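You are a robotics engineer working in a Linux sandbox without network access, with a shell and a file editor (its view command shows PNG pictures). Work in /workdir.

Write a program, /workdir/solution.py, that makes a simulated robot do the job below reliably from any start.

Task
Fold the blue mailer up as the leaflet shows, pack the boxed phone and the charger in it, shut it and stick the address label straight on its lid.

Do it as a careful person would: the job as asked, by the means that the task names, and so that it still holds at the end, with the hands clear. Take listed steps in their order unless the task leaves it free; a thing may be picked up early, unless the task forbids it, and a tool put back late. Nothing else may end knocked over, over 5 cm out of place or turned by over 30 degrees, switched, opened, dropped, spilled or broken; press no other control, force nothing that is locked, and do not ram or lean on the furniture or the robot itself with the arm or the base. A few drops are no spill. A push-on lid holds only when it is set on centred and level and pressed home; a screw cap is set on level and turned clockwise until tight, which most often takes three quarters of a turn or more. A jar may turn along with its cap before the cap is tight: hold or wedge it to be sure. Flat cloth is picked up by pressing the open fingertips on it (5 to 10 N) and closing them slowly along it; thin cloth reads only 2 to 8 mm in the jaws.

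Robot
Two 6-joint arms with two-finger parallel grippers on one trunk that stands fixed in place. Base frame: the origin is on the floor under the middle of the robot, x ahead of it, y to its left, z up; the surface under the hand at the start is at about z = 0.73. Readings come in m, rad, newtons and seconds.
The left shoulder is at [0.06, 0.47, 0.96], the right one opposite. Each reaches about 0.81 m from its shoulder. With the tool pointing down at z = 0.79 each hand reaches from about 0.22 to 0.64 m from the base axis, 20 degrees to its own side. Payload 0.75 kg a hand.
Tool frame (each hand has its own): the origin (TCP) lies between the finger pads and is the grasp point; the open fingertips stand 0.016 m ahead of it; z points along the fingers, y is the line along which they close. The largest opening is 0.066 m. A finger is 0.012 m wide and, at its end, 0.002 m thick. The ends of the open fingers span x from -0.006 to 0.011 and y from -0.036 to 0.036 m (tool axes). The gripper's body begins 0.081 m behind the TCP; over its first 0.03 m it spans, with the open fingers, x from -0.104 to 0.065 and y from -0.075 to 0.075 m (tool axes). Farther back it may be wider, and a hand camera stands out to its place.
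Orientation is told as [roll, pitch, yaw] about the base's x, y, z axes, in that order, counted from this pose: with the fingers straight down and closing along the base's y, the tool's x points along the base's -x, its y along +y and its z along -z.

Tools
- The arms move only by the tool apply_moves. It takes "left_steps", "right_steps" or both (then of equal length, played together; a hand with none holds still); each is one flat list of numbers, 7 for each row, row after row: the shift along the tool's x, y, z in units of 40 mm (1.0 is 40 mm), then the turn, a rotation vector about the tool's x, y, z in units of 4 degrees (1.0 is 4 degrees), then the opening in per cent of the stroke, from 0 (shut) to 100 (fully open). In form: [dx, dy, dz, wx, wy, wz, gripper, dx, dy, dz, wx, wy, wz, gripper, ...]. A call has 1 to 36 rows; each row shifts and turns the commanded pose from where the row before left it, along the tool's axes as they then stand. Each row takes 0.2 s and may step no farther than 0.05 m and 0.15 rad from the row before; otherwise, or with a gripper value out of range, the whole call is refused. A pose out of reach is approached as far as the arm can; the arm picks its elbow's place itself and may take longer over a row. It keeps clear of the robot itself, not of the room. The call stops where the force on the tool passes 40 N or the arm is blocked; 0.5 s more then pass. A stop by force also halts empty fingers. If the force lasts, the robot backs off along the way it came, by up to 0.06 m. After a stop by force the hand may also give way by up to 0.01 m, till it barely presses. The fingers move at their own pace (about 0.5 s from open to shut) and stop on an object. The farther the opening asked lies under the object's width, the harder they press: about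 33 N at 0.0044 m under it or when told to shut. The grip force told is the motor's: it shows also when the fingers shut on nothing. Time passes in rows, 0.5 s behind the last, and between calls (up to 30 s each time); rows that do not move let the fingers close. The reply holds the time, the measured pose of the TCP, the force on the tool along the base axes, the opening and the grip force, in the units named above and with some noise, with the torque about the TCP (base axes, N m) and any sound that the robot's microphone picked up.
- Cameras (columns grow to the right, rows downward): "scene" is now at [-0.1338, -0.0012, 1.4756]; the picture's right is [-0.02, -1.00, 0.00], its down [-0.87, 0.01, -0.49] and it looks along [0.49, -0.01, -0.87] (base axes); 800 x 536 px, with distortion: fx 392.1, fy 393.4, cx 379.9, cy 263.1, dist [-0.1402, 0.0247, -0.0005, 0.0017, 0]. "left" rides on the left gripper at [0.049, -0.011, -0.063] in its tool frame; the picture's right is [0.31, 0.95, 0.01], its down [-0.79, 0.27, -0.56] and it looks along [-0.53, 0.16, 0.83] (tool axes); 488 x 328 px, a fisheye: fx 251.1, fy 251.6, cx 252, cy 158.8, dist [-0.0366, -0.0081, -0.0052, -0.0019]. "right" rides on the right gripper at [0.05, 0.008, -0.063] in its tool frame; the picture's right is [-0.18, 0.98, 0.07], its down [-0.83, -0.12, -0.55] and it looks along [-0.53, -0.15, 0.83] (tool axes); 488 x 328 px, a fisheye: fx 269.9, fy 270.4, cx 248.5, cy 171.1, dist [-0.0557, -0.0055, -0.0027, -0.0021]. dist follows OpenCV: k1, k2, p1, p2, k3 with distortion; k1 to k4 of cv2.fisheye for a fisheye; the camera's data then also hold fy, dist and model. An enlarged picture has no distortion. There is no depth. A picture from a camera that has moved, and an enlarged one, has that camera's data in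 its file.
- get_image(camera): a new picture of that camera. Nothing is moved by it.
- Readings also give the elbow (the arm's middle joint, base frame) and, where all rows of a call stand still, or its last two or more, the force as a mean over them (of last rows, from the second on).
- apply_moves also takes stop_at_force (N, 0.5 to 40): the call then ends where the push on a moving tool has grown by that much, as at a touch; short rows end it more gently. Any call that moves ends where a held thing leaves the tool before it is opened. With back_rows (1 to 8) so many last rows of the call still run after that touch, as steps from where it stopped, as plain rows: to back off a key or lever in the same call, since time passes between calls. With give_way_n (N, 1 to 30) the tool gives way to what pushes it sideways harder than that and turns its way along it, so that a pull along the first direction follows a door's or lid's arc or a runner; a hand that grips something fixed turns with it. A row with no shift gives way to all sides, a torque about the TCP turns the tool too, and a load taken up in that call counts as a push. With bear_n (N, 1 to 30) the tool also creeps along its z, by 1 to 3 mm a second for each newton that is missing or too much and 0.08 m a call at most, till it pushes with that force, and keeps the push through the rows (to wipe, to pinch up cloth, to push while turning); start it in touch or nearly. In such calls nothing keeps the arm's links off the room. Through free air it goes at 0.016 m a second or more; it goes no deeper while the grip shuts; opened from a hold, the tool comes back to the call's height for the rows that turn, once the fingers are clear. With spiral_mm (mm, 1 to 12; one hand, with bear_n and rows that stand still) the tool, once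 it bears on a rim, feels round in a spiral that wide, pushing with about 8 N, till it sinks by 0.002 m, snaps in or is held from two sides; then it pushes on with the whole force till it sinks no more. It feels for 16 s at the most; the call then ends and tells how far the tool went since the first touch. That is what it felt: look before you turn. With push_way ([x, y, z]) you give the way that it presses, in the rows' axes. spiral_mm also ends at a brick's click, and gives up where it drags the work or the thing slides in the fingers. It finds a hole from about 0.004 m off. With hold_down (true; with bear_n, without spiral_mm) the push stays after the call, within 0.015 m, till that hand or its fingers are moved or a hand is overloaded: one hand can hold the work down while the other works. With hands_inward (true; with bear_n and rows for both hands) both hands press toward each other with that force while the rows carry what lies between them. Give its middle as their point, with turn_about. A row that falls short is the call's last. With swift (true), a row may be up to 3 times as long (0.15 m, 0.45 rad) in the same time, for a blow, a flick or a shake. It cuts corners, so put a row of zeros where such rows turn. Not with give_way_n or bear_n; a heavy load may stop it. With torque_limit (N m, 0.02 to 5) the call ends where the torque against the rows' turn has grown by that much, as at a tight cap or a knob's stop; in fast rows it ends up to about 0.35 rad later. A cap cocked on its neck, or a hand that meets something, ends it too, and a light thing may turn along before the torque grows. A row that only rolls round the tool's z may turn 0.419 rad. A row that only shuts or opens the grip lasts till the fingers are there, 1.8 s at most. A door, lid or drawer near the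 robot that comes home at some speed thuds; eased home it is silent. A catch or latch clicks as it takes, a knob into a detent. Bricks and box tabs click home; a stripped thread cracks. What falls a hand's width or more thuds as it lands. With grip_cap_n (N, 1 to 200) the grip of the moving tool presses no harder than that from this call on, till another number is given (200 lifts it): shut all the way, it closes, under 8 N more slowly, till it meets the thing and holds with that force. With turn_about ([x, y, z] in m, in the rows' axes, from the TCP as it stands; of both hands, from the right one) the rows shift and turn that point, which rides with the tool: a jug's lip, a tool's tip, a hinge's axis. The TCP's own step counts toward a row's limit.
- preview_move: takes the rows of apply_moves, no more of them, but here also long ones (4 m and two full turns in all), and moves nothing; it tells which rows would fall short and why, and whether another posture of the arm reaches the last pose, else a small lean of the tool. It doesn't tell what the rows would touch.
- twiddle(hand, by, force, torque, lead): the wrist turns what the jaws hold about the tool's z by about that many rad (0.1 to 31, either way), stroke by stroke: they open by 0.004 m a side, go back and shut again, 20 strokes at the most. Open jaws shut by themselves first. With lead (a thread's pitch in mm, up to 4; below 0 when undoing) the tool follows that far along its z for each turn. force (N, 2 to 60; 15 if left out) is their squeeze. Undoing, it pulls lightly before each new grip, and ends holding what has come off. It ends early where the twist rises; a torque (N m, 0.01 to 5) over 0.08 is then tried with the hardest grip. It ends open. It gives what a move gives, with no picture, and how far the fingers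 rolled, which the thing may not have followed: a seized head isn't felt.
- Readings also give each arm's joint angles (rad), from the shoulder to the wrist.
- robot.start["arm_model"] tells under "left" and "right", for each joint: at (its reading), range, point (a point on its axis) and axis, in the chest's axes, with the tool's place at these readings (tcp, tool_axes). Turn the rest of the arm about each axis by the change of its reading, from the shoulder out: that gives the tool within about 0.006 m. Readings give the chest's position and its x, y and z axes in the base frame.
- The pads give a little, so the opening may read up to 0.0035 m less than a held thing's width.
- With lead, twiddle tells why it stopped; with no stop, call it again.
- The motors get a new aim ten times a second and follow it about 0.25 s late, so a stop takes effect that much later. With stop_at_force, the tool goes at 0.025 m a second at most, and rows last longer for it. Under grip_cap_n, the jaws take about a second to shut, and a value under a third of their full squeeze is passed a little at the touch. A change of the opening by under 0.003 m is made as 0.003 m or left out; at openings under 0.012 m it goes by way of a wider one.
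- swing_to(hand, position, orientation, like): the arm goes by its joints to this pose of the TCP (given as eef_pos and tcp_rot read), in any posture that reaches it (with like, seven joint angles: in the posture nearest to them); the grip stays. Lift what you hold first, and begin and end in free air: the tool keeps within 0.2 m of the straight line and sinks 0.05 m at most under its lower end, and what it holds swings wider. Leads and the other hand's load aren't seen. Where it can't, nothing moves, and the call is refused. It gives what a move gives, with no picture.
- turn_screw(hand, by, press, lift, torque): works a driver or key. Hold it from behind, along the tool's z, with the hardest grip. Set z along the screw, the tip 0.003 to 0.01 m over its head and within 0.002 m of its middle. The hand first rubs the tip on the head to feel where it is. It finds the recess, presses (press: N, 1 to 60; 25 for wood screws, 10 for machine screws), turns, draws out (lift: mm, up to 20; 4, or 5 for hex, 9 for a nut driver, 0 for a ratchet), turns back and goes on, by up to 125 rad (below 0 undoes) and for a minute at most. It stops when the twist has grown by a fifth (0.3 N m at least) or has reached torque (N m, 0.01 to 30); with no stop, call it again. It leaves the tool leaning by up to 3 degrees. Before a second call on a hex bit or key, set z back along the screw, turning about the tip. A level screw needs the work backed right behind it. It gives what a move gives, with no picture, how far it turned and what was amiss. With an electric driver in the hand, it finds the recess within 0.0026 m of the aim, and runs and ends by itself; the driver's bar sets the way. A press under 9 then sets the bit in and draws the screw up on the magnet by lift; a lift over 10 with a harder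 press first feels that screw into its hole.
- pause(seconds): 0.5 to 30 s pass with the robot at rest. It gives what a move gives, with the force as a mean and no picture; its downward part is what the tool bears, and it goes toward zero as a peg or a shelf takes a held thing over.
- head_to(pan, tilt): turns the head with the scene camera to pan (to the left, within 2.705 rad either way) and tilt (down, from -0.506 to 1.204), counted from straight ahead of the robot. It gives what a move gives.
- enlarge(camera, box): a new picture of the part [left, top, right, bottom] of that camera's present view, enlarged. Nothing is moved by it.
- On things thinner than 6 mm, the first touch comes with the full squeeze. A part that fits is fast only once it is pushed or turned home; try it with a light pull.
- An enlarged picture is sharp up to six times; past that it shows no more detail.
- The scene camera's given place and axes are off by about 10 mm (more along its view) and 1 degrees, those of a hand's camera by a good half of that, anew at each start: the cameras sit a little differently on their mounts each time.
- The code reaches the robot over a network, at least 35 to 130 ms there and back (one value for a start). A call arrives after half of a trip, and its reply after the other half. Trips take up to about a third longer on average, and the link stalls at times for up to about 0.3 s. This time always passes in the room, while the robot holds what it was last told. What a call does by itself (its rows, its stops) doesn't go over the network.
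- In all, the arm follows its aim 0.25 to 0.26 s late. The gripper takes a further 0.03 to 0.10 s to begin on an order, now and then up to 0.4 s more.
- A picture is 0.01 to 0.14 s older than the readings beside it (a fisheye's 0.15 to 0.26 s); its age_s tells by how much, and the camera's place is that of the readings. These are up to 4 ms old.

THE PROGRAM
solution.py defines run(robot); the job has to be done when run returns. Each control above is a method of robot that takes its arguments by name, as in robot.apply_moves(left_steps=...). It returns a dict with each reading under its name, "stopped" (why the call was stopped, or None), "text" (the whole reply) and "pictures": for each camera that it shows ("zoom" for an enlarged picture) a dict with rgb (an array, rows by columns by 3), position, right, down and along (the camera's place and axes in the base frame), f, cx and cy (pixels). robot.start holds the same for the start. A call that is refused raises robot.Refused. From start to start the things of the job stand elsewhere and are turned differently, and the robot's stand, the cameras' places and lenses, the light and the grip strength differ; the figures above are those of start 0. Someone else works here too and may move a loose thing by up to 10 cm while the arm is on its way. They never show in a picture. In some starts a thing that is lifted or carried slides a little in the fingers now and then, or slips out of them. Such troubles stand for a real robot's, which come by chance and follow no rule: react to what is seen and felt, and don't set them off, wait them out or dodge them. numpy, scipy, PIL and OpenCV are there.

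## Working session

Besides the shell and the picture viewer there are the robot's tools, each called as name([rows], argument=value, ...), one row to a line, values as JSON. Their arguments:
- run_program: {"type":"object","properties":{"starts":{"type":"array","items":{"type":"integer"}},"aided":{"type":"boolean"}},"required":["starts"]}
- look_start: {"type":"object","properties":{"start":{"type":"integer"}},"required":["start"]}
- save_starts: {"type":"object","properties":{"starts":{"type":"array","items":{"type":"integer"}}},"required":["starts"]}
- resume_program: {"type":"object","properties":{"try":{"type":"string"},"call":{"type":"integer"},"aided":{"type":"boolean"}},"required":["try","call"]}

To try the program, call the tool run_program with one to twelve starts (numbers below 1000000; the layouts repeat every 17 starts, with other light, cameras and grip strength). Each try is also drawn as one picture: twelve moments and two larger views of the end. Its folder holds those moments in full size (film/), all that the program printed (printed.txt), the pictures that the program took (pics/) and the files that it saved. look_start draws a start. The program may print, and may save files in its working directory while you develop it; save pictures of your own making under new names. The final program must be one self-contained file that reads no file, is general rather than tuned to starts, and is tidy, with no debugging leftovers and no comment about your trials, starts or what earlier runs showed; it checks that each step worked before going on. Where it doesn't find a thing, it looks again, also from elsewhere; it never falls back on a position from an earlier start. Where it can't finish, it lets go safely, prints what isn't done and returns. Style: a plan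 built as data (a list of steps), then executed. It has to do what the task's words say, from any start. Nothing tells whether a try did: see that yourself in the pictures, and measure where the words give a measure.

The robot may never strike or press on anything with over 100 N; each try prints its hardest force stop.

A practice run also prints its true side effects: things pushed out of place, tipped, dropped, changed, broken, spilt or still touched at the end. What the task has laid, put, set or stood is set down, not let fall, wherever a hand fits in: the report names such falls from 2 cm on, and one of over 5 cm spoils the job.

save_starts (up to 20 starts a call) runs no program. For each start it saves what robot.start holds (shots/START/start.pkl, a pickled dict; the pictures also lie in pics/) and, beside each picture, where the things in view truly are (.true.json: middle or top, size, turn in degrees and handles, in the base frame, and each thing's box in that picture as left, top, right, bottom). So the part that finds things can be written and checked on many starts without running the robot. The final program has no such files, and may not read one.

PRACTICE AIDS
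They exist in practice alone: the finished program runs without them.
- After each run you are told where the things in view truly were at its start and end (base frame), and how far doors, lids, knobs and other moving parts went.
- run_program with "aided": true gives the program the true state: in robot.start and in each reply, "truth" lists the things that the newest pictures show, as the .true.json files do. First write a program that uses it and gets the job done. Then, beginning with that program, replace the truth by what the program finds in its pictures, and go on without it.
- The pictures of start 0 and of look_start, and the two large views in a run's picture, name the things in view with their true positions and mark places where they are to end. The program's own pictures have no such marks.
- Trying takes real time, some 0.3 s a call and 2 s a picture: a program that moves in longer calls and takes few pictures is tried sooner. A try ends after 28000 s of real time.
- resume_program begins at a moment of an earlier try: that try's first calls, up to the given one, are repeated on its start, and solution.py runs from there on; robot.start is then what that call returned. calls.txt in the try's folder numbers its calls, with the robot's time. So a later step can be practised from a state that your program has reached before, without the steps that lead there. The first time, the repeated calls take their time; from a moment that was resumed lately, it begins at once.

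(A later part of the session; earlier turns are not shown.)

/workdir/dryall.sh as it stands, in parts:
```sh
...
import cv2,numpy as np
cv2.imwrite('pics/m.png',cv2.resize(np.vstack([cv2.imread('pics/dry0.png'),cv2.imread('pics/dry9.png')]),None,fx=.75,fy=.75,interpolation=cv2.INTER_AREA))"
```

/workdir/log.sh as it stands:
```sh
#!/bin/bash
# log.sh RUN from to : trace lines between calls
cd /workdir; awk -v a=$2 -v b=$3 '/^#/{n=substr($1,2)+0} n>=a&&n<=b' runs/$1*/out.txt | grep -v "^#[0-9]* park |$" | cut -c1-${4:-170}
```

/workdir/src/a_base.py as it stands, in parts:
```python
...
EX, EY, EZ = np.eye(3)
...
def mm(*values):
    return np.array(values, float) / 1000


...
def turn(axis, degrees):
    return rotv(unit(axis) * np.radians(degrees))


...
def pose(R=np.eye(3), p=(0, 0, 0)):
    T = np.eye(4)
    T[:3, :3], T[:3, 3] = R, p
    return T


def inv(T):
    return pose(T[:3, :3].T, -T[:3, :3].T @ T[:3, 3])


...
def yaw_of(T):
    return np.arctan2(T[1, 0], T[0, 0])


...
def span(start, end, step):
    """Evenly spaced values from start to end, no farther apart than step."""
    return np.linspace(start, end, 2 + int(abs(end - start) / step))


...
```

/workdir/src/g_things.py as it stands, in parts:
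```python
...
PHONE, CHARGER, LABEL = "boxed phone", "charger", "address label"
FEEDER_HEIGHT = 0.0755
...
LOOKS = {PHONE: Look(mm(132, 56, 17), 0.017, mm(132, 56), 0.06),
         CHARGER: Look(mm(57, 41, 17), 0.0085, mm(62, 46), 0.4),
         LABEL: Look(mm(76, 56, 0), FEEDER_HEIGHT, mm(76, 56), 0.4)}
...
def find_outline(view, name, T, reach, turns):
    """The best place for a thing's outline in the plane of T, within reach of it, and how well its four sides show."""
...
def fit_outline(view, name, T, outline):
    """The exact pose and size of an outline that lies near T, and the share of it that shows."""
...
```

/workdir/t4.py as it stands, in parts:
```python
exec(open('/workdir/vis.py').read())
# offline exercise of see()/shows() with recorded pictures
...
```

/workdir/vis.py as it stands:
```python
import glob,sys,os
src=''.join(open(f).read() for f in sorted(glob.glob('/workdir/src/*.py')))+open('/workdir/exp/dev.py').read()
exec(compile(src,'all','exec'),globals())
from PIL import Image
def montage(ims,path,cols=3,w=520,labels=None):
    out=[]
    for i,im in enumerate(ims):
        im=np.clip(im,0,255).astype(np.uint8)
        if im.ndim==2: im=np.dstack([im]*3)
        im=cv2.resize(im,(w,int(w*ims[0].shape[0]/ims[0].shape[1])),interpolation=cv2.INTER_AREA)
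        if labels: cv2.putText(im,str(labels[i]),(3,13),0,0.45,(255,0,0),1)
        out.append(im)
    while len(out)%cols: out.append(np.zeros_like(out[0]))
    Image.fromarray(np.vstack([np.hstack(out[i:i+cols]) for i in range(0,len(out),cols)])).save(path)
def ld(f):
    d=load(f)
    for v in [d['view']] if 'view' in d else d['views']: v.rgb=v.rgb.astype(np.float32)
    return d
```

```bash
cd /workdir && sed -n 99,104p runs/070_start14/calls.txt | cut -c1-400; cat runs/070_start14/printed.txt | head; grep -n -i "TEXT\|STOP" runs/070_start14/out.txt; for s in 5 10 13; do echo == $s; awk '/^STEP 2 /,/^STEP 3 /' runs/070_start$s/out.txt | grep -v "move_mailer\|park" | cut -c1-150; done
```

```text
99 227.5 s apply_moves
100 230.2 s apply_moves
101 232.4 s apply_moves
102 233.9 s apply_moves
103 236.1 s apply_moves
104 238.8 s apply_moves
== 5
STEP 2 lift the edge of the front wall call 114 t 235
#121 SEE t254 m0.001 box(342 84 y-7.5) err(3 3 1.0) L-1/4 lw4/4 | 
#123 prise L[-48 40 10] e[0 0 -1] F[0 0 2] g64.4 |
#124 prise L[-48 40 4] e[0 0 2] F[-1 4 24] g64.4 |
#125 prise L[-52 40 4] e[-4 0 2] F[-12 9 24] g59.4 | F5
#126 prise L[-47 40 -1] e[1 0 -3] F[-1 0 9] g38.5 | box(337 82 732 y-8 t0)
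lift the edge of the front wall: the left hand has no hold on the card's edge
#127 release L[-68 40 21] e[4 -2 3] F[-2 1 -2] g52.9 | box(334 83 732 y-8 t0)
#128 release L[-31 53 75] e[2 -1 0] F[-1 0 -3] g52.9 |
#130 SEE t279 m0.001 box(337 85 y-7.0) err(3 2 1.0) F7/6 L-0/4 | 
#137 SEE t297 m0.001 box(342 90 y-7.4) err(3 2 0.9) L-0/4 | 
#139 prise L[-47 39 11] e[1 -1 0] F[1 0 2] g64.8 |
#140 prise L[-47 39 4] e[1 -1 2] F[-1 3 22] g64.8 |
#141 prise L[-51 39 4] e[-4 -1 2] F[-10 5 21] g60.5 | F10
#142 prise L[-51 39 3] e[-4 -1 1] F[-10 4 19] g56.9 | F43
#143 prise L[-46 38 7] e[2 -2 4] F[-1 1 -2] g57.2 | F16 B48 box(346 88 734 y-7 t1)
#144 prise L[-45 38 22] e[3 -2 2] F[5 -3 -3] g65.9 | ro3 rt2 box(348 89 745 y-5 t6)
#145 prise L[-46 38 71] e[2 -2 1] F[4 -3 -2] g65.9 | ro1 box(351 91 732 y-4 t0)
#147 SEE t323 m0.001 box(354 93 y-3.1) err(3 2 0.9) F16/16 | 
STEP 3 fold the front wall up call 147 t 324
== 10
STEP 2 lift the edge of the front wall call 97 t 198
#104 SEE t218 m0.000 box(366 111 y-1.7) err(0 1 0.4) B51/52 | 
#110 SEE t230 m0.000 box(366 111 y-1.4) err(0 1 0.7)  | 
#112 prise L[-49 40 9] e[-1 0 -2] F[-1 0 1] g64.7 |
   STOP 113 stopped in row 5 (left hand): the force on the tool passed its limit at 45 N (the readings are from after the stop); the commanded pose is
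#113 prise L[-49 40 5] e[-1 0 3] F[1 -1 5] g64.9 |
lift the edge of the front wall: stopped in row 5 (left hand): the force on the tool passed its limit at 45 N (the readings are from after the stop)
#114 release L[-82 43 3] e[0 0 0] F[2 -2 -2] g64.7 |
#115 release L[-86 57 73] e[-1 2 1] F[2 -4 -2] g64.7 |
#119 SEE t248 m0.000 box(366 111 y-1.4) err(1 1 0.5) F1/1 | 
#120 prise L[-48 40 11] e[-1 0 0] F[0 -1 2] g64.7 |
#121 prise L[-49 41 5] e[-2 1 3] F[-1 6 27] g64.7 |
#122 prise L[-53 41 4] e[-5 1 2] F[-10 7 24] g56.9 | F4 box(365 111 732 y-1 t0)
#123 prise L[-51 40 5] e[-3 0 3] F[-8 3 20] g55.6 | F36
#124 prise L[-45 38 8] e[3 -2 5] F[-2 2 -2] g55.4 | F11 box(373 110 734 y0 t1)
#125 prise L[-47 40 20] e[0 0 0] F[4 -2 -3] g65.9 | ro3 box(371 113 743 y1 t5)
#126 prise L[-49 40 69] e[-1 0 -1] F[5 -4 -3] g65.9 | B50 ro1 box(376 117 732 y4 t0)
#128 SEE t269 m0.000 box(376 118 y4.3) err(1 1 0.4) F11/11 | 
STEP 3 fold the front wall up call 128 t 270
== 13
STEP 2 lift the edge of the front wall call 97 t 204
#104 SEE t222 m0.000 box(369 -4 y2.1) err(-5 -3 -0.7) L-4/3 lw10/4 | 
#106 prise L[-47 39 11] e[0 -1 0] F[1 -1 2] g64.6 |
#107 prise L[-48 40 4] e[0 0 2] F[0 5 31] g64.6 |
#108 prise L[-52 40 4] e[-4 0 2] F[-9 9 25] g59.5 | F4
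#109 prise L[-45 42 -5] e[3 2 -7] F[-2 4 9] g23.8 | box(367 1 722 y3 t0)
lift the edge of the front wall: the left hand has no hold on the card's edge
#110 release L[-68 41 18] e[4 -1 0] F[3 -2 -4] g38.1 | box(364 2 721 y3 t0)
#111 release L[-32 54 73] e[1 0 -2] F[-3 1 -3] g38.1 |
#113 SEE t248 m0.000 box(359 -1 y2.2) err(-5 -3 -0.6) F5/5 L-3/3 T10 lw10/4 | 
#120 SEE t266 m0.000 box(376 -7 y3.6) err(-5 -3 -0.6) L-3/3 lw10/4 | 
#122 prise L[-47 42 7] e[1 2 -4] F[-2 4 1] g64.9 |
#123 prise L[-46 40 4] e[2 0 2] F[0 4 24] g64.9 |
#124 prise L[-51 40 4] e[-3 0 2] F[-9 13 23] g61.5 | F9
#125 prise L[-50 38 4] e[-3 -2 2] F[-7 7 22] g55.4 | F40
   STOP 126 stopped in row 2 (left hand): the force on the tool passed its limit at 40 N (the readings are from after the stop); the commanded pose is
#126 prise L[-52 38 7] e[-5 -2 4] F[-1 2 8] g64.3 | F14 box(384 -4 722 y5 t0)
lift the edge of the front wall: stopped in row 2 (left hand): the force on the tool passed its limit at 40 N (the readings are from after the stop)
#127 release L[-75 40 23] e[0 0 0] F[0 1 6] g65.3 |
#128 release L[-37 53 75] e[-1 1 -4] F[-1 1 -3] g66.0 | B48 box(415 12 722 y6 t0)
#132 SEE t293 m0.000 box(411 8 y5.0) err(-4 -4 -0.6) F14/14 L-2/3 lw10/4 | 
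#133 SEE t293 m0.000 box(411 8 y5.0) err(-4 -4 -0.6) F14/14 L-2/3 lw9/4 | 
STEP 3 fold the front wall up call 133 t 293
```

```bash
cd /workdir && ./log.sh 070_start5 296 306 160; ./log.sh 070_start5 330 360 160; ./log.sh 070_start5 402 424 160;  ./log.sh 070_start5 473 486 160; echo; ./log.sh 070_start10 334 346 160
```

```text
#296 roll_side R[-20 -187 33] e[0 -4 -2] F[-1 -2 3] g0.0 | ro40
#298 roll_side R[-12 -80 24] e[-4 1 4] F[-1 7 2] g14.8 | rbe89 ro89 rt75 ri96
#299 roll_side R[-8 -90 12] e[-1 0 1] F[-2 1 5] g24.8 |
#300 roll_side R[-8 -91 12] e[-1 -1 0] F[1 5 -4] g8.3 | rfe90 rt69 ri111
   TEXT 301 heard: click
#301 roll_side R[-8 -91 10] e[0 -1 -6] F[5 13 11] g8.3 | rt81 ri100
#302 roll_side R[-7 -91 9] e[0 -1 -7] F[6 15 9] g8.3 | F87 rt83 ri97
#303 release R[-4 -90 19] e[1 0 3] F[1 2 -3] g24.1 |
#304 release R[-21 -92 84] e[-1 -2 -1] F[0 1 -2] g24.1 |
#306 SEE t842 m0.002 box(354 85 y-9.6) err(4 4 0.9) F88/88 L-40/-35 lbe101/91 ro89 ri180 rw3/7 | 
STEP 13 crease the left side wall call 306 t 843
#330 roll_side L[-17 177 40] e[3 -3 2] F[-3 2 2] g0.0 | lo42
#332 roll_side L[-6 76 29] e[3 -5 8] F[0 -4 4] g19.4 | lfe89 lbe89 lo89 lt93 li69 box(321 -15 732 y-12 t0)
#333 roll_side L[-4 82 18] e[3 -8 7] F[-7 6 18] g22.0 | lt88 li76 rt83
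#334 roll_side L[0 88 18] e[7 -2 6] F[1 1 -2] g8.3 | lt70 li110 box(323 -17 732 y-13 t0)
   TEXT 335 heard: click
#335 roll_side L[-3 88 16] e[4 -2 0] F[6 -5 14] g8.3 | lt81 li100 box(321 -16 732 y-12 t0)
#336 roll_side L[-3 88 14] e[4 -2 -2] F[7 -6 13] g8.3 | lt83 li98
#337 release L[0 86 20] e[6 -4 4] F[1 -1 -2] g24.5 | F89 B89
#338 release L[-17 87 86] e[4 -3 1] F[4 -5 -2] g24.5 |
#340 SEE t937 m0.002 box(327 -13 y-10.8) err(6 3 1.1) lo89 li176 lw13/8 rw3/7 | 
STEP 16 pack the boxed phone call 340 t 938
#341 release R[-7 -88 18] e[1 0 -2] F[0 0 -4] g20.2 |
#342 release R[-24 -90 88] e[-1 -2 -1] F[1 0 -2] g20.2 |
#344 close_in L[108 437 56] e[7 -4 1] F[2 -1 2] g65.2 |
#345 REC boxed left yes s0.49 sh0.72 512 405 y76.1 err(0 6 1.1) | 
#346 pick L[110 441 26] e[7 -4 2] F[2 0 2] g65.2 |
#347 pick L[103 445 6] e[6 -4 1] F[0 1 2] g65.2 |
#348 pick L[103 445 6] e[6 -4 1] F[0 1 3] g55.4 |
#349 pick L[100 446 38] e[3 -3 -2] F[-1 0 -4] g55.4 | ph(509 401 772 y-105 t1)
#350 pack L[0 -2 90] e[2 -2 2] F[-5 8 -1] g55.4 | ph(323 -17 822 y-102 t1)
#351 REC boxed scene yes s0.56 sh0.85 324 -13 y79.2 err(1 4 1.2) | 
#352 pack L[2 -3 31] e[3 -4 3] F[2 -2 0] g55.4 | ph(324 -19 763 y-102 t0)
#353 pack L[1 -2 12] e[2 -3 4] F[-4 4 3] g55.4 | ph(323 -17 744 y-102 t0)
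#354 pack L[0 -3 12] e[1 -3 4] F[-2 2 2] g59.8 | B87 ph(323 -17 742 y-102 t0)
#355 pack L[-1 1 24] e[0 0 -4] F[-1 0 -5] g63.0 | F86 box(322 -12 744 y-12 t1) ph(323 -14 754 y-102 t1)
#356 pack L[-1 -1 87] e[3 -2 -3] F[-1 1 -5] g63.0 | box(322 -15 807 y-12 t0) ph(323 -17 817 y-102 t0)
#357 park | F89 B89 L-36 box(321 -13 732 y-11 t0) ph(348 193 861 y-101 t15)
#358 SEE t979 m0.002 box(326 -10 y-10.6) err(5 3 0.7) lfe94/89 lw13/8 | 
#359 REC boxed scene NO s0.96 sh0.93 332 0 y79.4 err(-16 -193 0.4) | 
   TEXT 360 heard: thud
#360 close_in L[113 439 56] e[6 -4 1] F[1 -1 2] g65.5 | ph(458 324 739 y-106 t0)
#402 SEE t1072 m0.001 box(352 114 y1.0) err(3 2 1.1)  | 
#404 hold_flap L[133 51 168] e[4 -6 0] F[-5 1 3] g36.4 |
#405 hold_flap L[133 51 168] e[5 -6 0] F[-6 2 3] g1.8 | L-38 T6
#406 bend L[66 59 190] e[17 2 -2] F[12 0 0] g2.2 | B91 L-19 T23 box(338 114 732 y5 t0) ph(340 115 742 y-85 t0) ch(343 113 759 y95 t0)
   STOP 407 stopped in row 34 (left hand): the arm was blocked; the commanded pose is now the measured one
#407 bend L[44 57 164] e[15 0 29] F[0 -2 1] g17.3 | B83 T100 lw-30 rt90 ri91 box(332 113 733 y6 t2) ph(333 114 744 y-84 t2) ch(335 112 760 y97 t2)
fold the tuck flap: stopped in row 34 (left hand): the arm was blocked
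#408 release L[46 58 165] e[0 0 0] F[2 -1 0] g31.0 | B88 L-32 T55 lw-5 box(334 114 733 y5 t0) ph(335 114 743 y-85 t0) ch(337 113 760 y96 t0)
#409 release L[35 126 154] e[-1 0 -2] F[2 -1 1] g31.0 |
#410 release R[-16 -88 6] e[1 0 0] F[-2 -4 1] g22.3 |
#411 release R[-30 -87 70] e[0 0 -5] F[0 0 -3] g22.3 |
#415 SEE t1108 m0.000 box(337 117 y5.7) err(3 3 0.8) T57 lfe95/89 lw-5/-4 | 
#417 hold_flap L[95 58 171] e[-1 1 -1] F[-4 2 3] g37.1 |
#418 hold_flap L[97 58 172] e[0 1 0] F[-2 2 2] g1.8 |
#419 bend L[25 59 176] e[2 2 -1] F[5 -2 -1] g1.8 | B91 L-3 T60 box(330 114 732 y5 t0) ph(331 115 742 y-85 t0) ch(334 113 759 y96 t0)
#420 bend L[27 58 137] e[-2 1 2] F[-4 3 14] g1.8 | L-0 T138 lw-20
#422 bend L[20 57 167] e[0 0 -1] F[4 -4 1] g2.2 | T78 lw-4
#424 SEE t1142 m0.000 box(334 116 y5.3) err(4 3 0.5) L0/-2 T77/78 lfe96/89 | 
STEP 19 fold the right wing call 424 t 1143
#473 peel R[48 -332 75] e[-2 0 -1] F[-2 -2 -4] g20.9 |
#474 peel R[49 -332 77] e[0 1 2] F[-2 -2 0] g0.0 | lab(428 -215 808 y-24 t0)
#475 peel R[48 -330 115] e[-1 2 -1] F[2 1 -5] g0.0 | lab(426 -214 837 y-23 t19)
#476 peel R[48 -329 143] e[-2 4 -3] F[2 0 -5] g0.0 | lab(425 -213 865 y-22 t19)
#477 lay_label R[-29 -35 104] e[0 0 -2] F[-2 -3 3] g0.0 | lab(332 91 823 y3 t23)
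#478 REC addre scene yes s0.48 sh0.73 331 93 y-0.2 err(-1 2 -3.2) | 
#479 lay_label L[0 39 72] e[-1 0 1] F[0 -1 2] g41.0 |
#480 lay_label L[0 40 62] e[-1 1 2] F[-1 3 13] g40.3 |
#481 lay_label R[-21 -32 71] e[2 0 -1] F[-2 -3 3] g0.0 | lab(340 98 798 y4 t10)
#482 lay_label L[-1 2 63] e[-2 0 2] F[1 -1 9] g41.0 | lab(340 98 798 y5 t22)
#483 lay_label R[-21 -29 77] e[2 3 4] F[-4 -4 8] g9.0 | lab(339 99 801 y4 t34)
#484 lay_label R[-29 -57 74] e[1 0 1] F[2 4 -4] g10.1 | lab(340 98 797 y5 t18)
#485 lay_label R[-31 -102 131] e[2 0 0] F[0 0 -3] g10.1 |

#334 pick L[146 415 6] e[2 1 1] F[-1 1 2] g64.3 |
#335 pick L[146 415 6] e[2 1 1] F[0 0 3] g55.4 |
#336 pick L[145 415 38] e[0 0 -2] F[0 1 -5] g55.4 | ph(512 399 771 y-149 t0)
#338 pack L[-1 3 87] e[1 3 -1] F[-6 9 -1] g55.4 | ph(365 -19 818 y90 t1)
#339 REC boxed scene yes s0.57 sh0.78 365 -18 y89.6 err(0 1 -0.4) | 
#340 pack L[-2 4 25] e[-1 3 -3] F[-3 4 0] g55.4 | ph(364 -17 756 y90 t1)
#341 pack L[-1 3 11] e[0 2 3] F[-5 8 7] g55.4 | ph(365 -18 743 y90 t1)
#342 pack L[0 3 11] e[1 2 3] F[-3 6 7] g59.2 | B86
#343 pack L[-1 5 23] e[0 4 -5] F[4 -8 -4] g62.4 | F85 box(364 -16 744 y1 t1) ph(365 -17 754 y90 t1)
#344 pack L[-3 3 87] e[1 2 -3] F[0 -1 -4] g62.6 | box(362 -19 808 y0 t0) ph(362 -19 818 y90 t0)
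#345 park | F89 B89 L-38 box(358 -13 732 y-2 t0) ph(345 194 863 y91 t16)
#346 SEE t939 m0.008 box(360 -12 y-1.8) err(2 1 0.3) rw1/8 | 
```

```bash
cd /workdir && for s in 0 5 10 13 15; do awk '/^STEP 21/,0' runs/070_start$s/out.txt | grep "SEE\|REC\|lab(" | sed 's/e\[.*|//' | cut -c1-100 | grep -v "peel" | tr '\n' ';' | sed 's/lay_label//g; s/addre scene yes//g'; echo; echo; done; cat > t5.py <<'EOF'
exec(open('/workdir/vis.py').read())
D=[]
for r in sorted(glob.glob('runs/070_*')):
    for f in sorted(glob.glob(r+'/rec_*.pkl')):
        d=ld(f)
        if d['name']==LABEL and d['args'][2]==24: D.append(d)
montage([d['view'].rgb[60:480,150:700] for d in D],'pics/m.png',5,340)
for az,a in [(0,0),(109,7),(125,8),(140,8),(155,8),(125,12),(140,12),(155,12)]:
    o=''
    for d in D:
        T0=d['args'][0]@pose(p=FEEDER_HEIGHT*EZ); p=mm(-30,-19,0); out=turn(EZ,180-az)[:,0]; R=turn(np.cross(EZ,out),a); T0=T0@pose(R,p-R@p)
        T,s=find_outline(d['view'],LABEL,T0,(.02,.02),span(-24,24,3)); T,sz,sh=fit_outline(d['view'],LABEL,T,LOOKS[LABEL].outline); E=inv(T0)@T
        o+=' | s%.2f %.2f %4.1f %4.1f y%4.1f'%(s,sh,*E[:2,3]*1000,np.degrees(yaw_of(E)))
    print(az,a,o)
EOF
python3 t5.py
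```

```text
#406 SEE t1115 m0.000 box(343 44 y1.6) err(0 0 -0.0) L92/92 T90 | ;#409 REC  s0.96 sh1.00 403 -345 y7.0 err(-1 2 0.0) | ;#414  R[-31 -35 105]  lab(346 22 823 y4 t23);#415 REC  s0.54 sh0.78 341 22 y0.6 err(-5 0 -3.4) | ;#418  R[-28 -31 72]  lab(349 28 798 y3 t10);#419  L[0 3 62]  lab(350 28 797 y3 t16);#420  R[-27 -29 77]  lab(350 28 798 y3 t21);#421  R[-36 -55 74]  lab(350 26 790 y4 t3);#433 SEE t1187 m0.000 box(345 43 y1.6) err(0 0 0.2)  | ;#434 REC  s1.00 sh1.00 350 25 y3.8 err(-1 0 -0.2) | ;

#469 SEE t1267 m0.000 box(334 115 y2.7) err(3 4 0.9) L91/91 T90 lfe96/89 | ;#472 REC  s0.96 sh1.00 435 -210 y-23.0 err(7 5 1.0) | ;#477  R[-29 -35 104]  lab(332 91 823 y3 t23);#478 REC  s0.48 sh0.73 331 93 y-0.2 err(-1 2 -3.2) | ;#481  R[-21 -32 71]  lab(340 98 798 y4 t10);#482  L[-1 2 63]  lab(340 98 798 y5 t22);#483  R[-21 -29 77]  lab(339 99 801 y4 t34);#484  R[-29 -57 74]  lab(340 98 797 y5 t18);#487  L[-1 2 76]  lab(340 96 791 y6 t3);#496 SEE t1340 m0.048 box(335 114 y2.6) err(4 4 0.7) lfe96/89 | ;#497 SEE t1340 m0.047 box(335 114 y2.6) err(4 4 0.7) lfe96/89 | ;#498 REC  s1.00 sh1.00 344 98 y7.2 err(3 2 1.2) | ;

#459 SEE t1224 m0.000 box(336 107 y5.7) err(2 1 0.3) L92/91 T90 lfe94/89 | ;#462 REC  s0.94 sh0.97 402 -219 y-18.7 err(3 2 0.3) | ;#467  R[-29 -35 104]  lab(338 87 823 y6 t22);#468 REC  s0.52 sh0.75 336 88 y3.3 err(-2 1 -2.7) | ;#471  R[-25 -35 71]  lab(342 91 798 y7 t10);#472  L[0 1 64]  lab(342 91 797 y7 t19);#473  R[-24 -33 75]  rfe91 rbe91 ro91 lab(342 92 800 y7 t28);#474  R[-32 -59 72]  rfe90 rbe90 lab(342 90 792 y8 t4);#476 park | lab(342 90 792 y8 t2);#486 SEE t1296 m0.000 box(337 106 y5.6) err(2 1 0.4) lfe94/89 | ;#487 REC  s1.00 sh1.00 344 89 y8.4 err(1 0 0.4) | ;

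#416 SEE t1143 m0.000 box(347 -4 y0.1) err(-4 -4 -0.6) L92/92 T90 | ;#419 REC  s0.98 sh1.00 448 -445 y-16.6 err(-10 -1 -0.6) | ;#424  R[-29 -35 104]  lab(355 -24 815 y2 t22);#425 REC  s0.55 sh0.82 347 -26 y-1.2 err(-8 -2 -3.2) | ;#428  R[-29 -31 71]  lab(356 -18 788 y1 t10);#429  L[1 2 63]  lab(356 -18 788 y2 t16);#430  R[-29 -28 75]  ro90 rt89 ri90 lab(356 -17 788 y1 t22);#431  R[-36 -53 72]  lab(356 -19 780 y2 t3);#443 SEE t1217 m0.000 box(347 -4 y0.1) err(-4 -3 -0.6)  | ;#444 REC  s1.00 sh1.00 351 -22 y1.7 err(-5 -3 -0.3) | ;

#405 SEE t1126 m0.000 box(339 20 y3.8) err(-4 1 0.1) L91/92 T90 | ;#408 REC  s0.99 sh1.00 462 -370 y-24.0 err(-6 5 -0.0) | ;#413  R[-31 -36 104]  lab(351 -3 822 y3 t22);#414 REC  s0.52 sh0.78 343 -1 y1.0 err(-8 2 -2.0) | ;#417  R[-31 -34 71]  lab(350 2 797 y5 t11);#418  L[0 2 63]  ph(342 18 740 y-87 t0) lab(350 2 796 y5 t17);#419  R[-31 -33 75]  ro91 lab(350 2 796 y5 t21);#420  R[-40 -57 73]  lab(351 0 789 y6 t3);#429  L[2 4 73]  ph(343 16 740 y-87 t0) lab(352 -2 789 y5 t3);#432 SEE t1200 m0.000 box(341 17 y3.6) err(-4 1 0.2)  | ;#433 REC  s1.00 sh1.00 346 0 y5.5 err(-6 2 0.5) | ;

0 0  | s0.54 0.78 -2.2 -5.1 y-0.5 | s0.52 0.75 -2.7 -1.5 y-1.6 | s0.55 0.82 -0.6 -5.8 y-0.2 | s0.52 0.78  3.4 -4.1 y-2.0 | s0.48 0.73 -5.6 -3.8 y-2.2
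109 7  | s0.75 0.97  0.2 -3.9 y-0.3 | s0.67 0.93  0.3  0.1 y-1.3 | s0.77 0.93  2.1 -4.8 y-0.2 | s0.65 0.95  7.0 -3.1 y-1.8 | s0.69 0.93 -1.2 -2.3 y-0.8
125 8  | s0.76 0.97  1.7 -3.5 y 0.6 | s0.68 0.92 -1.9  0.7 y-0.1 | s0.78 0.93  3.6 -4.4 y 0.5 | s0.66 0.95  8.8 -2.6 y-1.1 | s0.69 0.92  0.2 -1.6 y 0.2
140 8  | s0.76 0.97  2.3 -3.4 y 1.2 | s0.67 0.95  2.3  0.7 y 0.4 | s0.77 0.93  4.2 -4.4 y 0.9 | s0.66 0.95  9.6 -2.6 y-0.6 | s0.69 0.93  0.8 -1.5 y 1.0
155 8  | s0.70 0.97  2.5 -3.4 y 1.8 | s0.64 0.92 -1.6  0.4 y 1.4 | s0.76 0.93  4.6 -4.5 y 1.5 | s0.52 0.93  5.9 -2.6 y-0.1 | s0.65 0.90 -3.1 -1.7 y 1.8
125 12  | s0.76 0.77  4.4 -2.2 y 1.8 | s0.65 0.72  3.6  2.1 y 1.6 | s0.79 0.77  6.2 -3.4 y 1.6 | s0.57 0.78  8.4 -1.5 y 0.1 | s0.64 0.77 -0.1 -0.0 y 1.6
140 12  | s0.61 0.82  0.9 -2.3 y 2.7 | s0.59 0.80  0.7  2.0 y 2.4 | s0.57 0.80  2.9 -3.4 y 2.3 | s0.59 0.83  8.8 -1.4 y 0.7 | s0.65 0.80 -0.4 -0.0 y 3.0
155 12  | s0.64 0.92  1.6 -2.5 y 3.0 | s0.60 0.87  1.5  1.8 y 2.8 | s0.63 0.92  3.8 -3.6 y 2.5 | s0.62 0.88  9.6 -1.6 y 1.1 | s0.67 0.87  0.3 -0.2 y 3.5
```

View /workdir/pics/m.png

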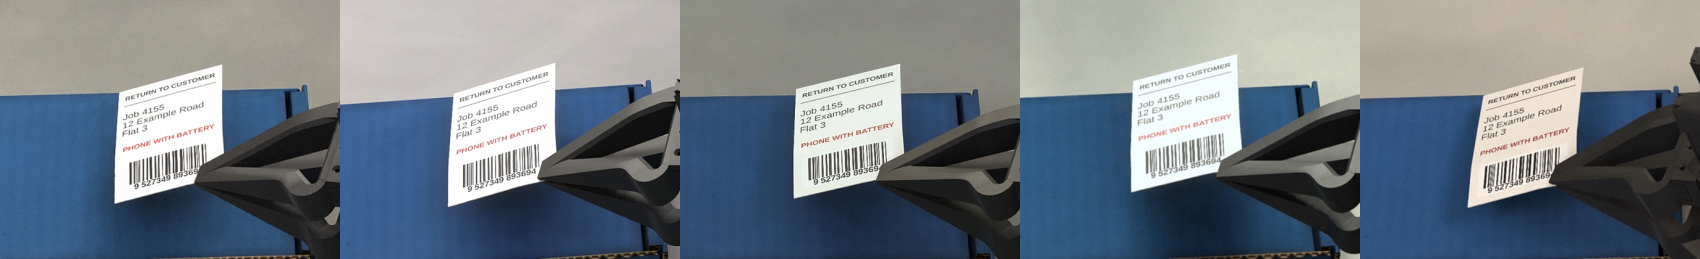

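```bash
cd /workdir && wc -l src/*.py && cat src/a_base.py src/b_arms.py
```

```text
  199 src/a_base.py
  199 src/b_arms.py
   75 src/c_cam.py
  144 src/d_blank.py
   78 src/e_panels.py
  177 src/f_track.py
   95 src/g_things.py
  611 src/h_job.py
  158 src/i_look.py
  239 src/j_plan.py
 1975 total
"""Fold the blue mailer, pack the boxed phone and the charger in it, shut it and stick the label on its lid.

Poses are 4 x 4 matrices in metres. Places on the mailer are written in millimetres and degrees in its own frame:
the origin is under the middle of its floor, X points to the lid, Y to the left and Z up.
"""
import copy
import re
from collections import namedtuple
from contextlib import suppress
from itertools import product

import cv2
import numpy as np
from scipy import ndimage
from scipy.optimize import least_squares
from scipy.spatial.transform import Rotation

HANDS = ("left", "right")
SIDE = {"left": 1.0, "right": -1.0}
OTHER = {"left": "right", "right": "left"}
DOWN = np.diag([-1.0, 1.0, -1.0])
EX, EY, EZ = np.eye(3)
TIP = 0.016
STROKE = 0.066


class Trouble(Exception):
    """A step can't go on as planned."""


# Geometry

def mm(*values):
    return np.array(values, float) / 1000


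def unit(v):
    v = np.asarray(v, float)
    return v / np.linalg.norm(v)


def wrap(angle):
    return (angle + np.pi) % (2 * np.pi) - np.pi


def rotv(v):
    return cv2.Rodrigues(np.asarray(v, float))[0]


def turn(axis, degrees):
    return rotv(unit(axis) * np.radians(degrees))


def logv(R):
    return Rotation.from_matrix(R).as_rotvec()


def pose(R=np.eye(3), p=(0, 0, 0)):
    T = np.eye(4)
    T[:3, :3], T[:3, 3] = R, p
    return T


def inv(T):
    return pose(T[:3, :3].T, -T[:3, :3].T @ T[:3, 3])


def apply(T, points):
    return np.asarray(points, float) @ T[:3, :3].T + T[:3, 3]


def twist(x):
    return pose(rotv(x[3:6]), x[:3])


def blend(A, B, s):
    return pose(A[:3, :3] @ rotv(s * logv(A[:3, :3].T @ B[:3, :3])), A[:3, 3] + s * (B[:3, 3] - A[:3, 3]))


def about(axis, angle):
    """The rotation about a unit axis, for one angle (rad) or an array of them."""
    K, angle = np.cross(np.eye(3), axis), np.asarray(angle)[..., None, None]
    return np.eye(3) + np.sin(angle) * K + (1 - np.cos(angle)) * (K @ K)


def rot_y(angle):
    return about(EY, angle)


def rot_z(angle):
    return about(EZ, angle)


def flat_pose(x, y, z, yaw):
    return pose(rot_z(yaw), (x, y, z))


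def yaw_of(T):
    return np.arctan2(T[1, 0], T[0, 0])


def lean(azimuth, tilt, spin):
    """Tool axes of a hand that leans by tilt toward azimuth; spin is where its camera's side points when upright."""
    a = np.radians(azimuth)
    return turn((-np.sin(a), np.cos(a), 0), tilt) @ turn(EZ, spin + 180) @ DOWN


def tilted(back, out, spin):
    return lean(np.degrees(np.arctan2(out, back)), np.hypot(back, out), spin)


def attitude(T):
    """The hand's lean, as a level rotation vector, and its spin."""
    axis = np.cross(-EZ, T[:3, 2])
    tilt = axis / (np.linalg.norm(axis) + 1e-12) * np.arccos(np.clip(-T[2, 2], -1, 1))
    return np.array([*tilt[:2], yaw_of(rotv(-tilt) @ T[:3, :3] @ DOWN)])


def span(start, end, step):
    """Evenly spaced values from start to end, no farther apart than step."""
    return np.linspace(start, end, 2 + int(abs(end - start) / step))


# The arms

UPPER = np.array([0.0596, 0.0, 0.3])
FORE, HAND_LENGTH = 0.3, 0.1997
LIMITS = np.array([[-3.05, 3.05], [-1.81, 1.22], [0.3, 3.1], [-3.05, 3.05], [0.2, 2.19], [-3.05, 3.05]])


def shoulder(hand):
    return np.array([0.06, 0.47 * SIDE[hand], 0.96])


def forward(hand, q):
    """Pose of the TCP, and each joint's point and axis."""
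    s = SIDE[hand]
    R1 = rot_z(-s * q[0])
    R2 = R1 @ rot_y(q[1])
    R3 = R2 @ rot_y(q[2])
    R4 = R3 @ rot_z(-s * q[3])
    R5 = R4 @ rot_y(q[4])
    R6 = R5 @ rot_z(-s * q[5])
    base = shoulder(hand)
    elbow = base + R2 @ UPPER
    wrist = elbow + R3[:, 2] * FORE
    points = np.array([base, base, elbow, wrist, wrist, wrist])
    axes = np.array([-s * EZ, R1[:, 1], R1[:, 1], -s * R3[:, 2], R4[:, 1], -s * R5[:, 2]])
    return pose(R6, wrist + R6[:, 2] * HAND_LENGTH), points, axes


def inverse(hand, T):
    """Joint angles for one or many TCP poses; a pose out of reach gives a straight elbow."""
    s = SIDE[hand]
    x, y, z = np.moveaxis(T[..., :3, 3] - T[..., :3, 2] * HAND_LENGTH - shoulder(hand), -1, 0)
    a, bend = np.linalg.norm(UPPER), np.arctan2(UPPER[0], UPPER[2])
    d = np.clip(np.sqrt(x * x + y * y + z * z), 0.02, a + FORE - 1e-6)
    azimuth = np.arctan2(y, x)
    q1 = np.arctan2(np.hypot(x, y), z) - np.arccos((a * a + d * d - FORE ** 2) / (2 * a * d)) - bend
    q2 = np.pi - np.arccos((a * a + FORE ** 2 - d * d) / (2 * a * FORE)) + bend
    M = rot_y(-q1 - q2) @ rot_z(-azimuth) @ T[..., :3, :3]
    return np.stack([-s * azimuth, q1, q2, -s * np.arctan2(M[..., 1, 2], M[..., 0, 2]),
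                     np.arccos(np.clip(M[..., 2, 2], -1, 1)), -s * np.arctan2(M[..., 2, 1], -M[..., 2, 0])], -1)


def read_pose(reply, hand):
    return pose(Rotation.from_euler("xyz", reply[hand + "_tcp_rot"]).as_matrix() @ DOWN, reply[hand + "_eef_pos"])


def read_joints(reply, hand):
    return np.delete(reply[hand + "_joint angles"], 2)


def cuboid(xs, ys, zs):
    return mm(*product(xs, ys, zs))


def hand_parts(hand, opening):
    """The corners of the fingers, rail, cameras and motor, in the tool's frame."""
    y = 500 * opening
    finger = np.stack([cuboid((-28, 28), (y, y + 22), (-44,)), cuboid((-4, 8), (y, y + 2), (16,))], 1).reshape(8, 3)
    root = cuboid((-28, 28), (y, y + 22), (-81, -44))
    return np.array([finger, finger * [1, -1, 1], root, root * [1, -1, 1], cuboid((-24, 24), (-75, 75), (-105, -81)),
                     cuboid((38, 70), (-30 * SIDE[hand], 0), (-86, -58)), cuboid((-104, -35), (-22, 22), (-125, -85)),
                     cuboid((-33, 33), (-35, 35), (-220, -81))])


def arm_parts(hand, T, opening):
    """Convex solids that enclose an arm and its hand."""
    joints = forward(hand, inverse(hand, T))[1]
    chain = [joints[0], joints[2], joints[3], apply(T, mm(0, 0, -150))]
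    ball = np.vstack([cuboid(*[(-36, 36)] * 3), 0.06 * np.eye(3), -0.06 * np.eye(3)])
    return [*apply(T, hand_parts(hand, opening)), *(np.vstack([a + ball, b + ball]) for a, b in zip(chain, chain[1:]))]


def wireframe(parts, count=9):
    """Points along the edges of solids that are given by their eight corners."""
    a, b = np.array([(i, i | bit) for i in range(8) for bit in (1, 2, 4) if not i & bit]).T
    return np.linspace(parts[..., a, :], parts[..., b, :], count).reshape(-1, 3)


def gravity_load(hand, q):
    T, points, axes = forward(hand, q)
    load = np.zeros(6)
    for mass, centre, n in ((0.8, 0.4 * points[1] + 0.6 * points[2], 2), (0.9, 0.4 * points[2] + 0.6 * points[3], 3),
                            (0.8, points[3] + 0.08 * T[:3, 2], 6)):
        arm = centre - points[:n]
        load[:n] += 9.81 * mass * (arm[:, 0] * axes[:n, 1] - arm[:, 1] * axes[:n, 0])
    return load


class Aim:
    """A true pose of the TCP, and the force (base axes) that the hand is to exert at a point of the tool."""

    def __init__(self, T, force=(0, 0, 0), at=(0, 0, TIP), opening=None):
        self.T, self.force, self.at, self.opening = T, np.array(force, float), np.array(at, float), opening

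    def toward(self, other, s, change):
        mixed = attitude(self.T) + s * change
        R = rotv([*mixed[:2], 0]) @ rot_z(mixed[2]) @ DOWN
        point = (1 - s) * apply(self.T, other.at) + s * apply(other.T, other.at)
        opening = self.opening if other.opening is None else (1 - s) * self.opening + s * other.opening
        return Aim(pose(R, point - R @ other.at), (1 - s) * self.force + s * other.force, other.at, opening)


def turn_between(hand, A, B):
    """The change of attitude that leads from pose A to pose B within the range of the wrist."""
    change = attitude(B) - attitude(A)
    roll = SIDE[hand] * (inverse(hand, B)[5] - inverse(hand, A)[5])
    change[2] = roll + wrap(change[2] - roll)
    return change


class Arm:
    """What is known of one arm: its command, the errors of its encoders and camera, and its lag."""

    LAG = np.array([[0.7, -3, 0, -1.2], [-1, -9.3, 3.2, -1.4], [-2.2, -5.5, 2.3, -1],
                    [-0.8, -3.5, 6, -1.2], [-1, -5.5, -2, -2], [1, -4, 0, 0]]) / 1000
    LAG_SPREAD = np.array([[1, 1.5, 0.01, 0.01], [3, 4, 0.6, 0.5], [3, 3, 0.8, 0.6],
                           [1.5, 2, 3, 1], [1.5, 2, 3, 1], [1.5, 2, 0.01, 0.01]]) / 1000

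    STIFFNESS = np.array([160.0, 190.0, 400.0, 64.0, 128.0, 20.0])

    def __init__(self, hand):
        self.hand = hand
        self.strain = np.zeros(6)
        self.offsets = np.zeros(6)
        self.mount = np.zeros(6)
        self.way = np.zeros(6)
        self.lag = self.LAG.copy()
        self.lags_seen = []
        self.opening = STROKE
        self.command = self.goal = self.q = None
        self.adrift = True

    def lag_terms(self, q, way):
        load = gravity_load(self.hand, q)
        return np.column_stack([np.ones(6), way, load, way * np.abs(load - 0.8 * self.strain * self.STIFFNESS)])

    def learn_lag(self, reply):
        q = inverse(self.hand, read_pose(reply, self.hand))
        asked = inverse(self.hand, self.command)
        if q[4] < 0.3:
            return
        self.lags_seen.append((self.lag_terms(self.q, self.way), q - asked))
        terms, seen = (np.array(x) for x in zip(*self.lags_seen))
        for j in range(6):
            weight = (np.abs(terms[:, j, 1]) > 0.99) / 0.003
            A = np.vstack([terms[:, j] * weight[:, None], np.diag(1 / self.LAG_SPREAD[j])])
            b = np.concatenate([seen[:, j] * weight, self.LAG[j] / self.LAG_SPREAD[j]])
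            self.lag[j] = np.linalg.lstsq(A, b, rcond=None)[0]

    def reaches(self, T):
        q = inverse(self.hand, T) - self.offsets
        return ((LIMITS[:, 0] < q) & (q < LIMITS[:, 1])).all()

    def command_for(self, goal):
        """Advance to this aim and give the pose that has to be commanded for it."""
        q = inverse(self.hand, goal.T)
        _, points, axes = forward(self.hand, q)
        strain = (np.cross(apply(goal.T, goal.at) - points, goal.force) * axes).sum(1) / self.STIFFNESS
        self.way = np.clip(self.way + (q + strain - self.q - self.strain) / 0.002, -1, 1)
        self.q, self.goal, self.strain = q, goal, strain
        return forward(self.hand, q + strain - self.offsets - (self.lag_terms(q, self.way) * self.lag).sum(1))[0]


class Body:
    """Moves the hands along true poses and takes pictures with true camera poses."""

    def __init__(self, robot):
        self.robot = robot
        self.reply = robot.start
        self.arms = {hand: Arm(hand) for hand in HANDS}
        self.head_error = np.zeros(6)
        self.clicks = 0

    def call(self, name, **arguments):
        try:
            self.reply = getattr(self.robot, name)(**arguments)
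        except self.robot.Refused as refusal:
            for hand in HANDS:
                self.resync(hand)
            raise Trouble(str(refusal)) from refusal
        self.clicks += "click" in (self.reply.get("heard") or "")
        return self.reply

    def joints(self, hand):
        coarse = read_joints(self.reply, hand)
        fine = inverse(hand, read_pose(self.reply, hand))
        return fine if np.abs(fine - coarse).max() < 0.01 else coarse

    def where(self, hand):
        return forward(hand, self.joints(hand) + self.arms[hand].offsets)[0]

    def resync(self, hand):
        """Take up a hand's state after a stop; its command is known only roughly until its next swing."""
        arm = self.arms[hand]
        arm.q, arm.way, arm.strain = self.joints(hand) + arm.offsets, np.zeros(6), np.zeros(6)
        arm.command, arm.adrift = arm.command_for(Aim(self.where(hand))), True

    def swing(self, hand, T):
        arm = self.arms[hand]
        arm.q = self.joints(hand) + arm.offsets
        arm.command, arm.adrift = arm.command_for(Aim(T)), False
        self.call("swing_to", hand=hand, position=arm.command[:3, 3].tolist(), like=np.insert(arm.q, 2, 0).tolist(),
                  orientation=Rotation.from_matrix(arm.command[:3, :3] @ DOWN).as_euler("xyz").tolist())

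    def waypoints(self, paths, step, rest):
        """The aims of all moving hands for each row."""
        starts = [Aim(a.goal.T, a.goal.force, opening=a.opening) for a in map(self.arms.get, paths)]
        for i in range(max(map(len, paths.values())) + rest):
            ends = [path[min(i, len(path) - 1)] for path in paths.values()]
            turns = [turn_between(hand, A.T, B.T) for hand, A, B in zip(paths, starts, ends)]
            n = 1 + int(max(max(np.linalg.norm(apply(B.T, B.at) - apply(A.T, B.at)) / step,
                                np.linalg.norm(change) / min(0.135, 0.03 + 8 * step),
                                np.linalg.norm(B.force - A.force) / 6) for A, B, change in zip(starts, ends, turns)))
            paces = np.array([0.5] + [1] * (n - 1) + [0.5, 0.2] if n > 1 and step > 0.01 else [1] * n)
            for s in np.cumsum(paces) / paces.sum():
                aims = [A.toward(B, s, change) for A, B, change in zip(starts, ends, turns)]
                yield aims
            starts = aims

    def move(self, paths, step=0.03, grip=None, rest=0, carrying=False, **options):
        """Follow the aims of one or both hands."""
        arms = [self.arms[hand] for hand in paths]
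        for hand, opening in (grip or {}).items():
            self.arms[hand].opening = opening
        todo = list(self.waypoints(paths, step, rest))
        for aims in todo:
            for hand, aim in zip(paths, aims):
                if not self.arms[hand].reaches(aim.T):
                    raise Trouble(f"the {hand} hand can't reach {np.round(aim.T[:3, 3], 3)} {inverse(hand, aim.T)}")
        while todo:
            rows, counts = {arm.hand + "_steps": [] for arm in arms}, []
            for count, aims in enumerate(todo, 1):
                old = [arm.command for arm in arms]
                new = [arm.command_for(aim) for arm, aim in zip(arms, aims)]
                parts = 1 + int(max(max(np.linalg.norm(B[:3, 3] - A[:3, 3]) / 0.049,
                                        np.linalg.norm(logv(A[:3, :3].T @ B[:3, :3])) / 0.149)
                                    for A, B in zip(old, new)))
                for arm, aim, A, B in zip(arms, aims, old, new):
                    arm.opening = np.clip(aim.opening, 0, STROKE)
                    for part in range(1, parts + 1):
                        D = inv(arm.command) @ blend(A, B, part / parts)
                        arm.command = blend(A, B, part / parts)
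                        rows[arm.hand + "_steps"] += [*D[:3, 3] / 0.04, *np.degrees(logv(D[:3, :3])) / 4,
                                                      100 * arm.opening / STROKE]
                counts += [count] * parts
                if len(counts) > 33:
                    break
            stopped = self.call("apply_moves", **rows, **options)["stopped"]
            if stopped:
                for hand in HANDS:
                    self.resync(hand)
                if carrying or "held thing left" not in stopped:
                    raise Trouble(stopped.split(";")[0])
                row = re.search(r"row (\d+)", stopped)
                counts = counts[:int(row[1])] if row else counts
            todo = todo[counts[-1]:]

    def look(self, camera, box=None):
        if box is None:
            view = View(self.robot.get_image(camera=camera)["pictures"][camera])
        else:
            view = View(self.robot.enlarge(camera=camera, box=[int(v) for v in box])["pictures"]["zoom"])
        view.camera, view.told = camera, view.T
        if camera in HANDS:
            view.q, view.told = self.joints(camera), inv(read_pose(self.reply, camera)) @ view.T
        view.T = self.camera_pose(view)
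        view.hidden = cover(view, [part for hand in HANDS if camera == "scene"
                                   for part in arm_parts(hand, self.where(hand), self.reply[hand + "_grip_width"])])
        return view

    def camera_pose(self, view):
        if view.camera == "scene":
            return view.told @ twist(self.head_error)
        arm = self.arms[view.camera]
        return forward(view.camera, view.q + arm.offsets)[0] @ view.told @ twist(arm.mount)
```

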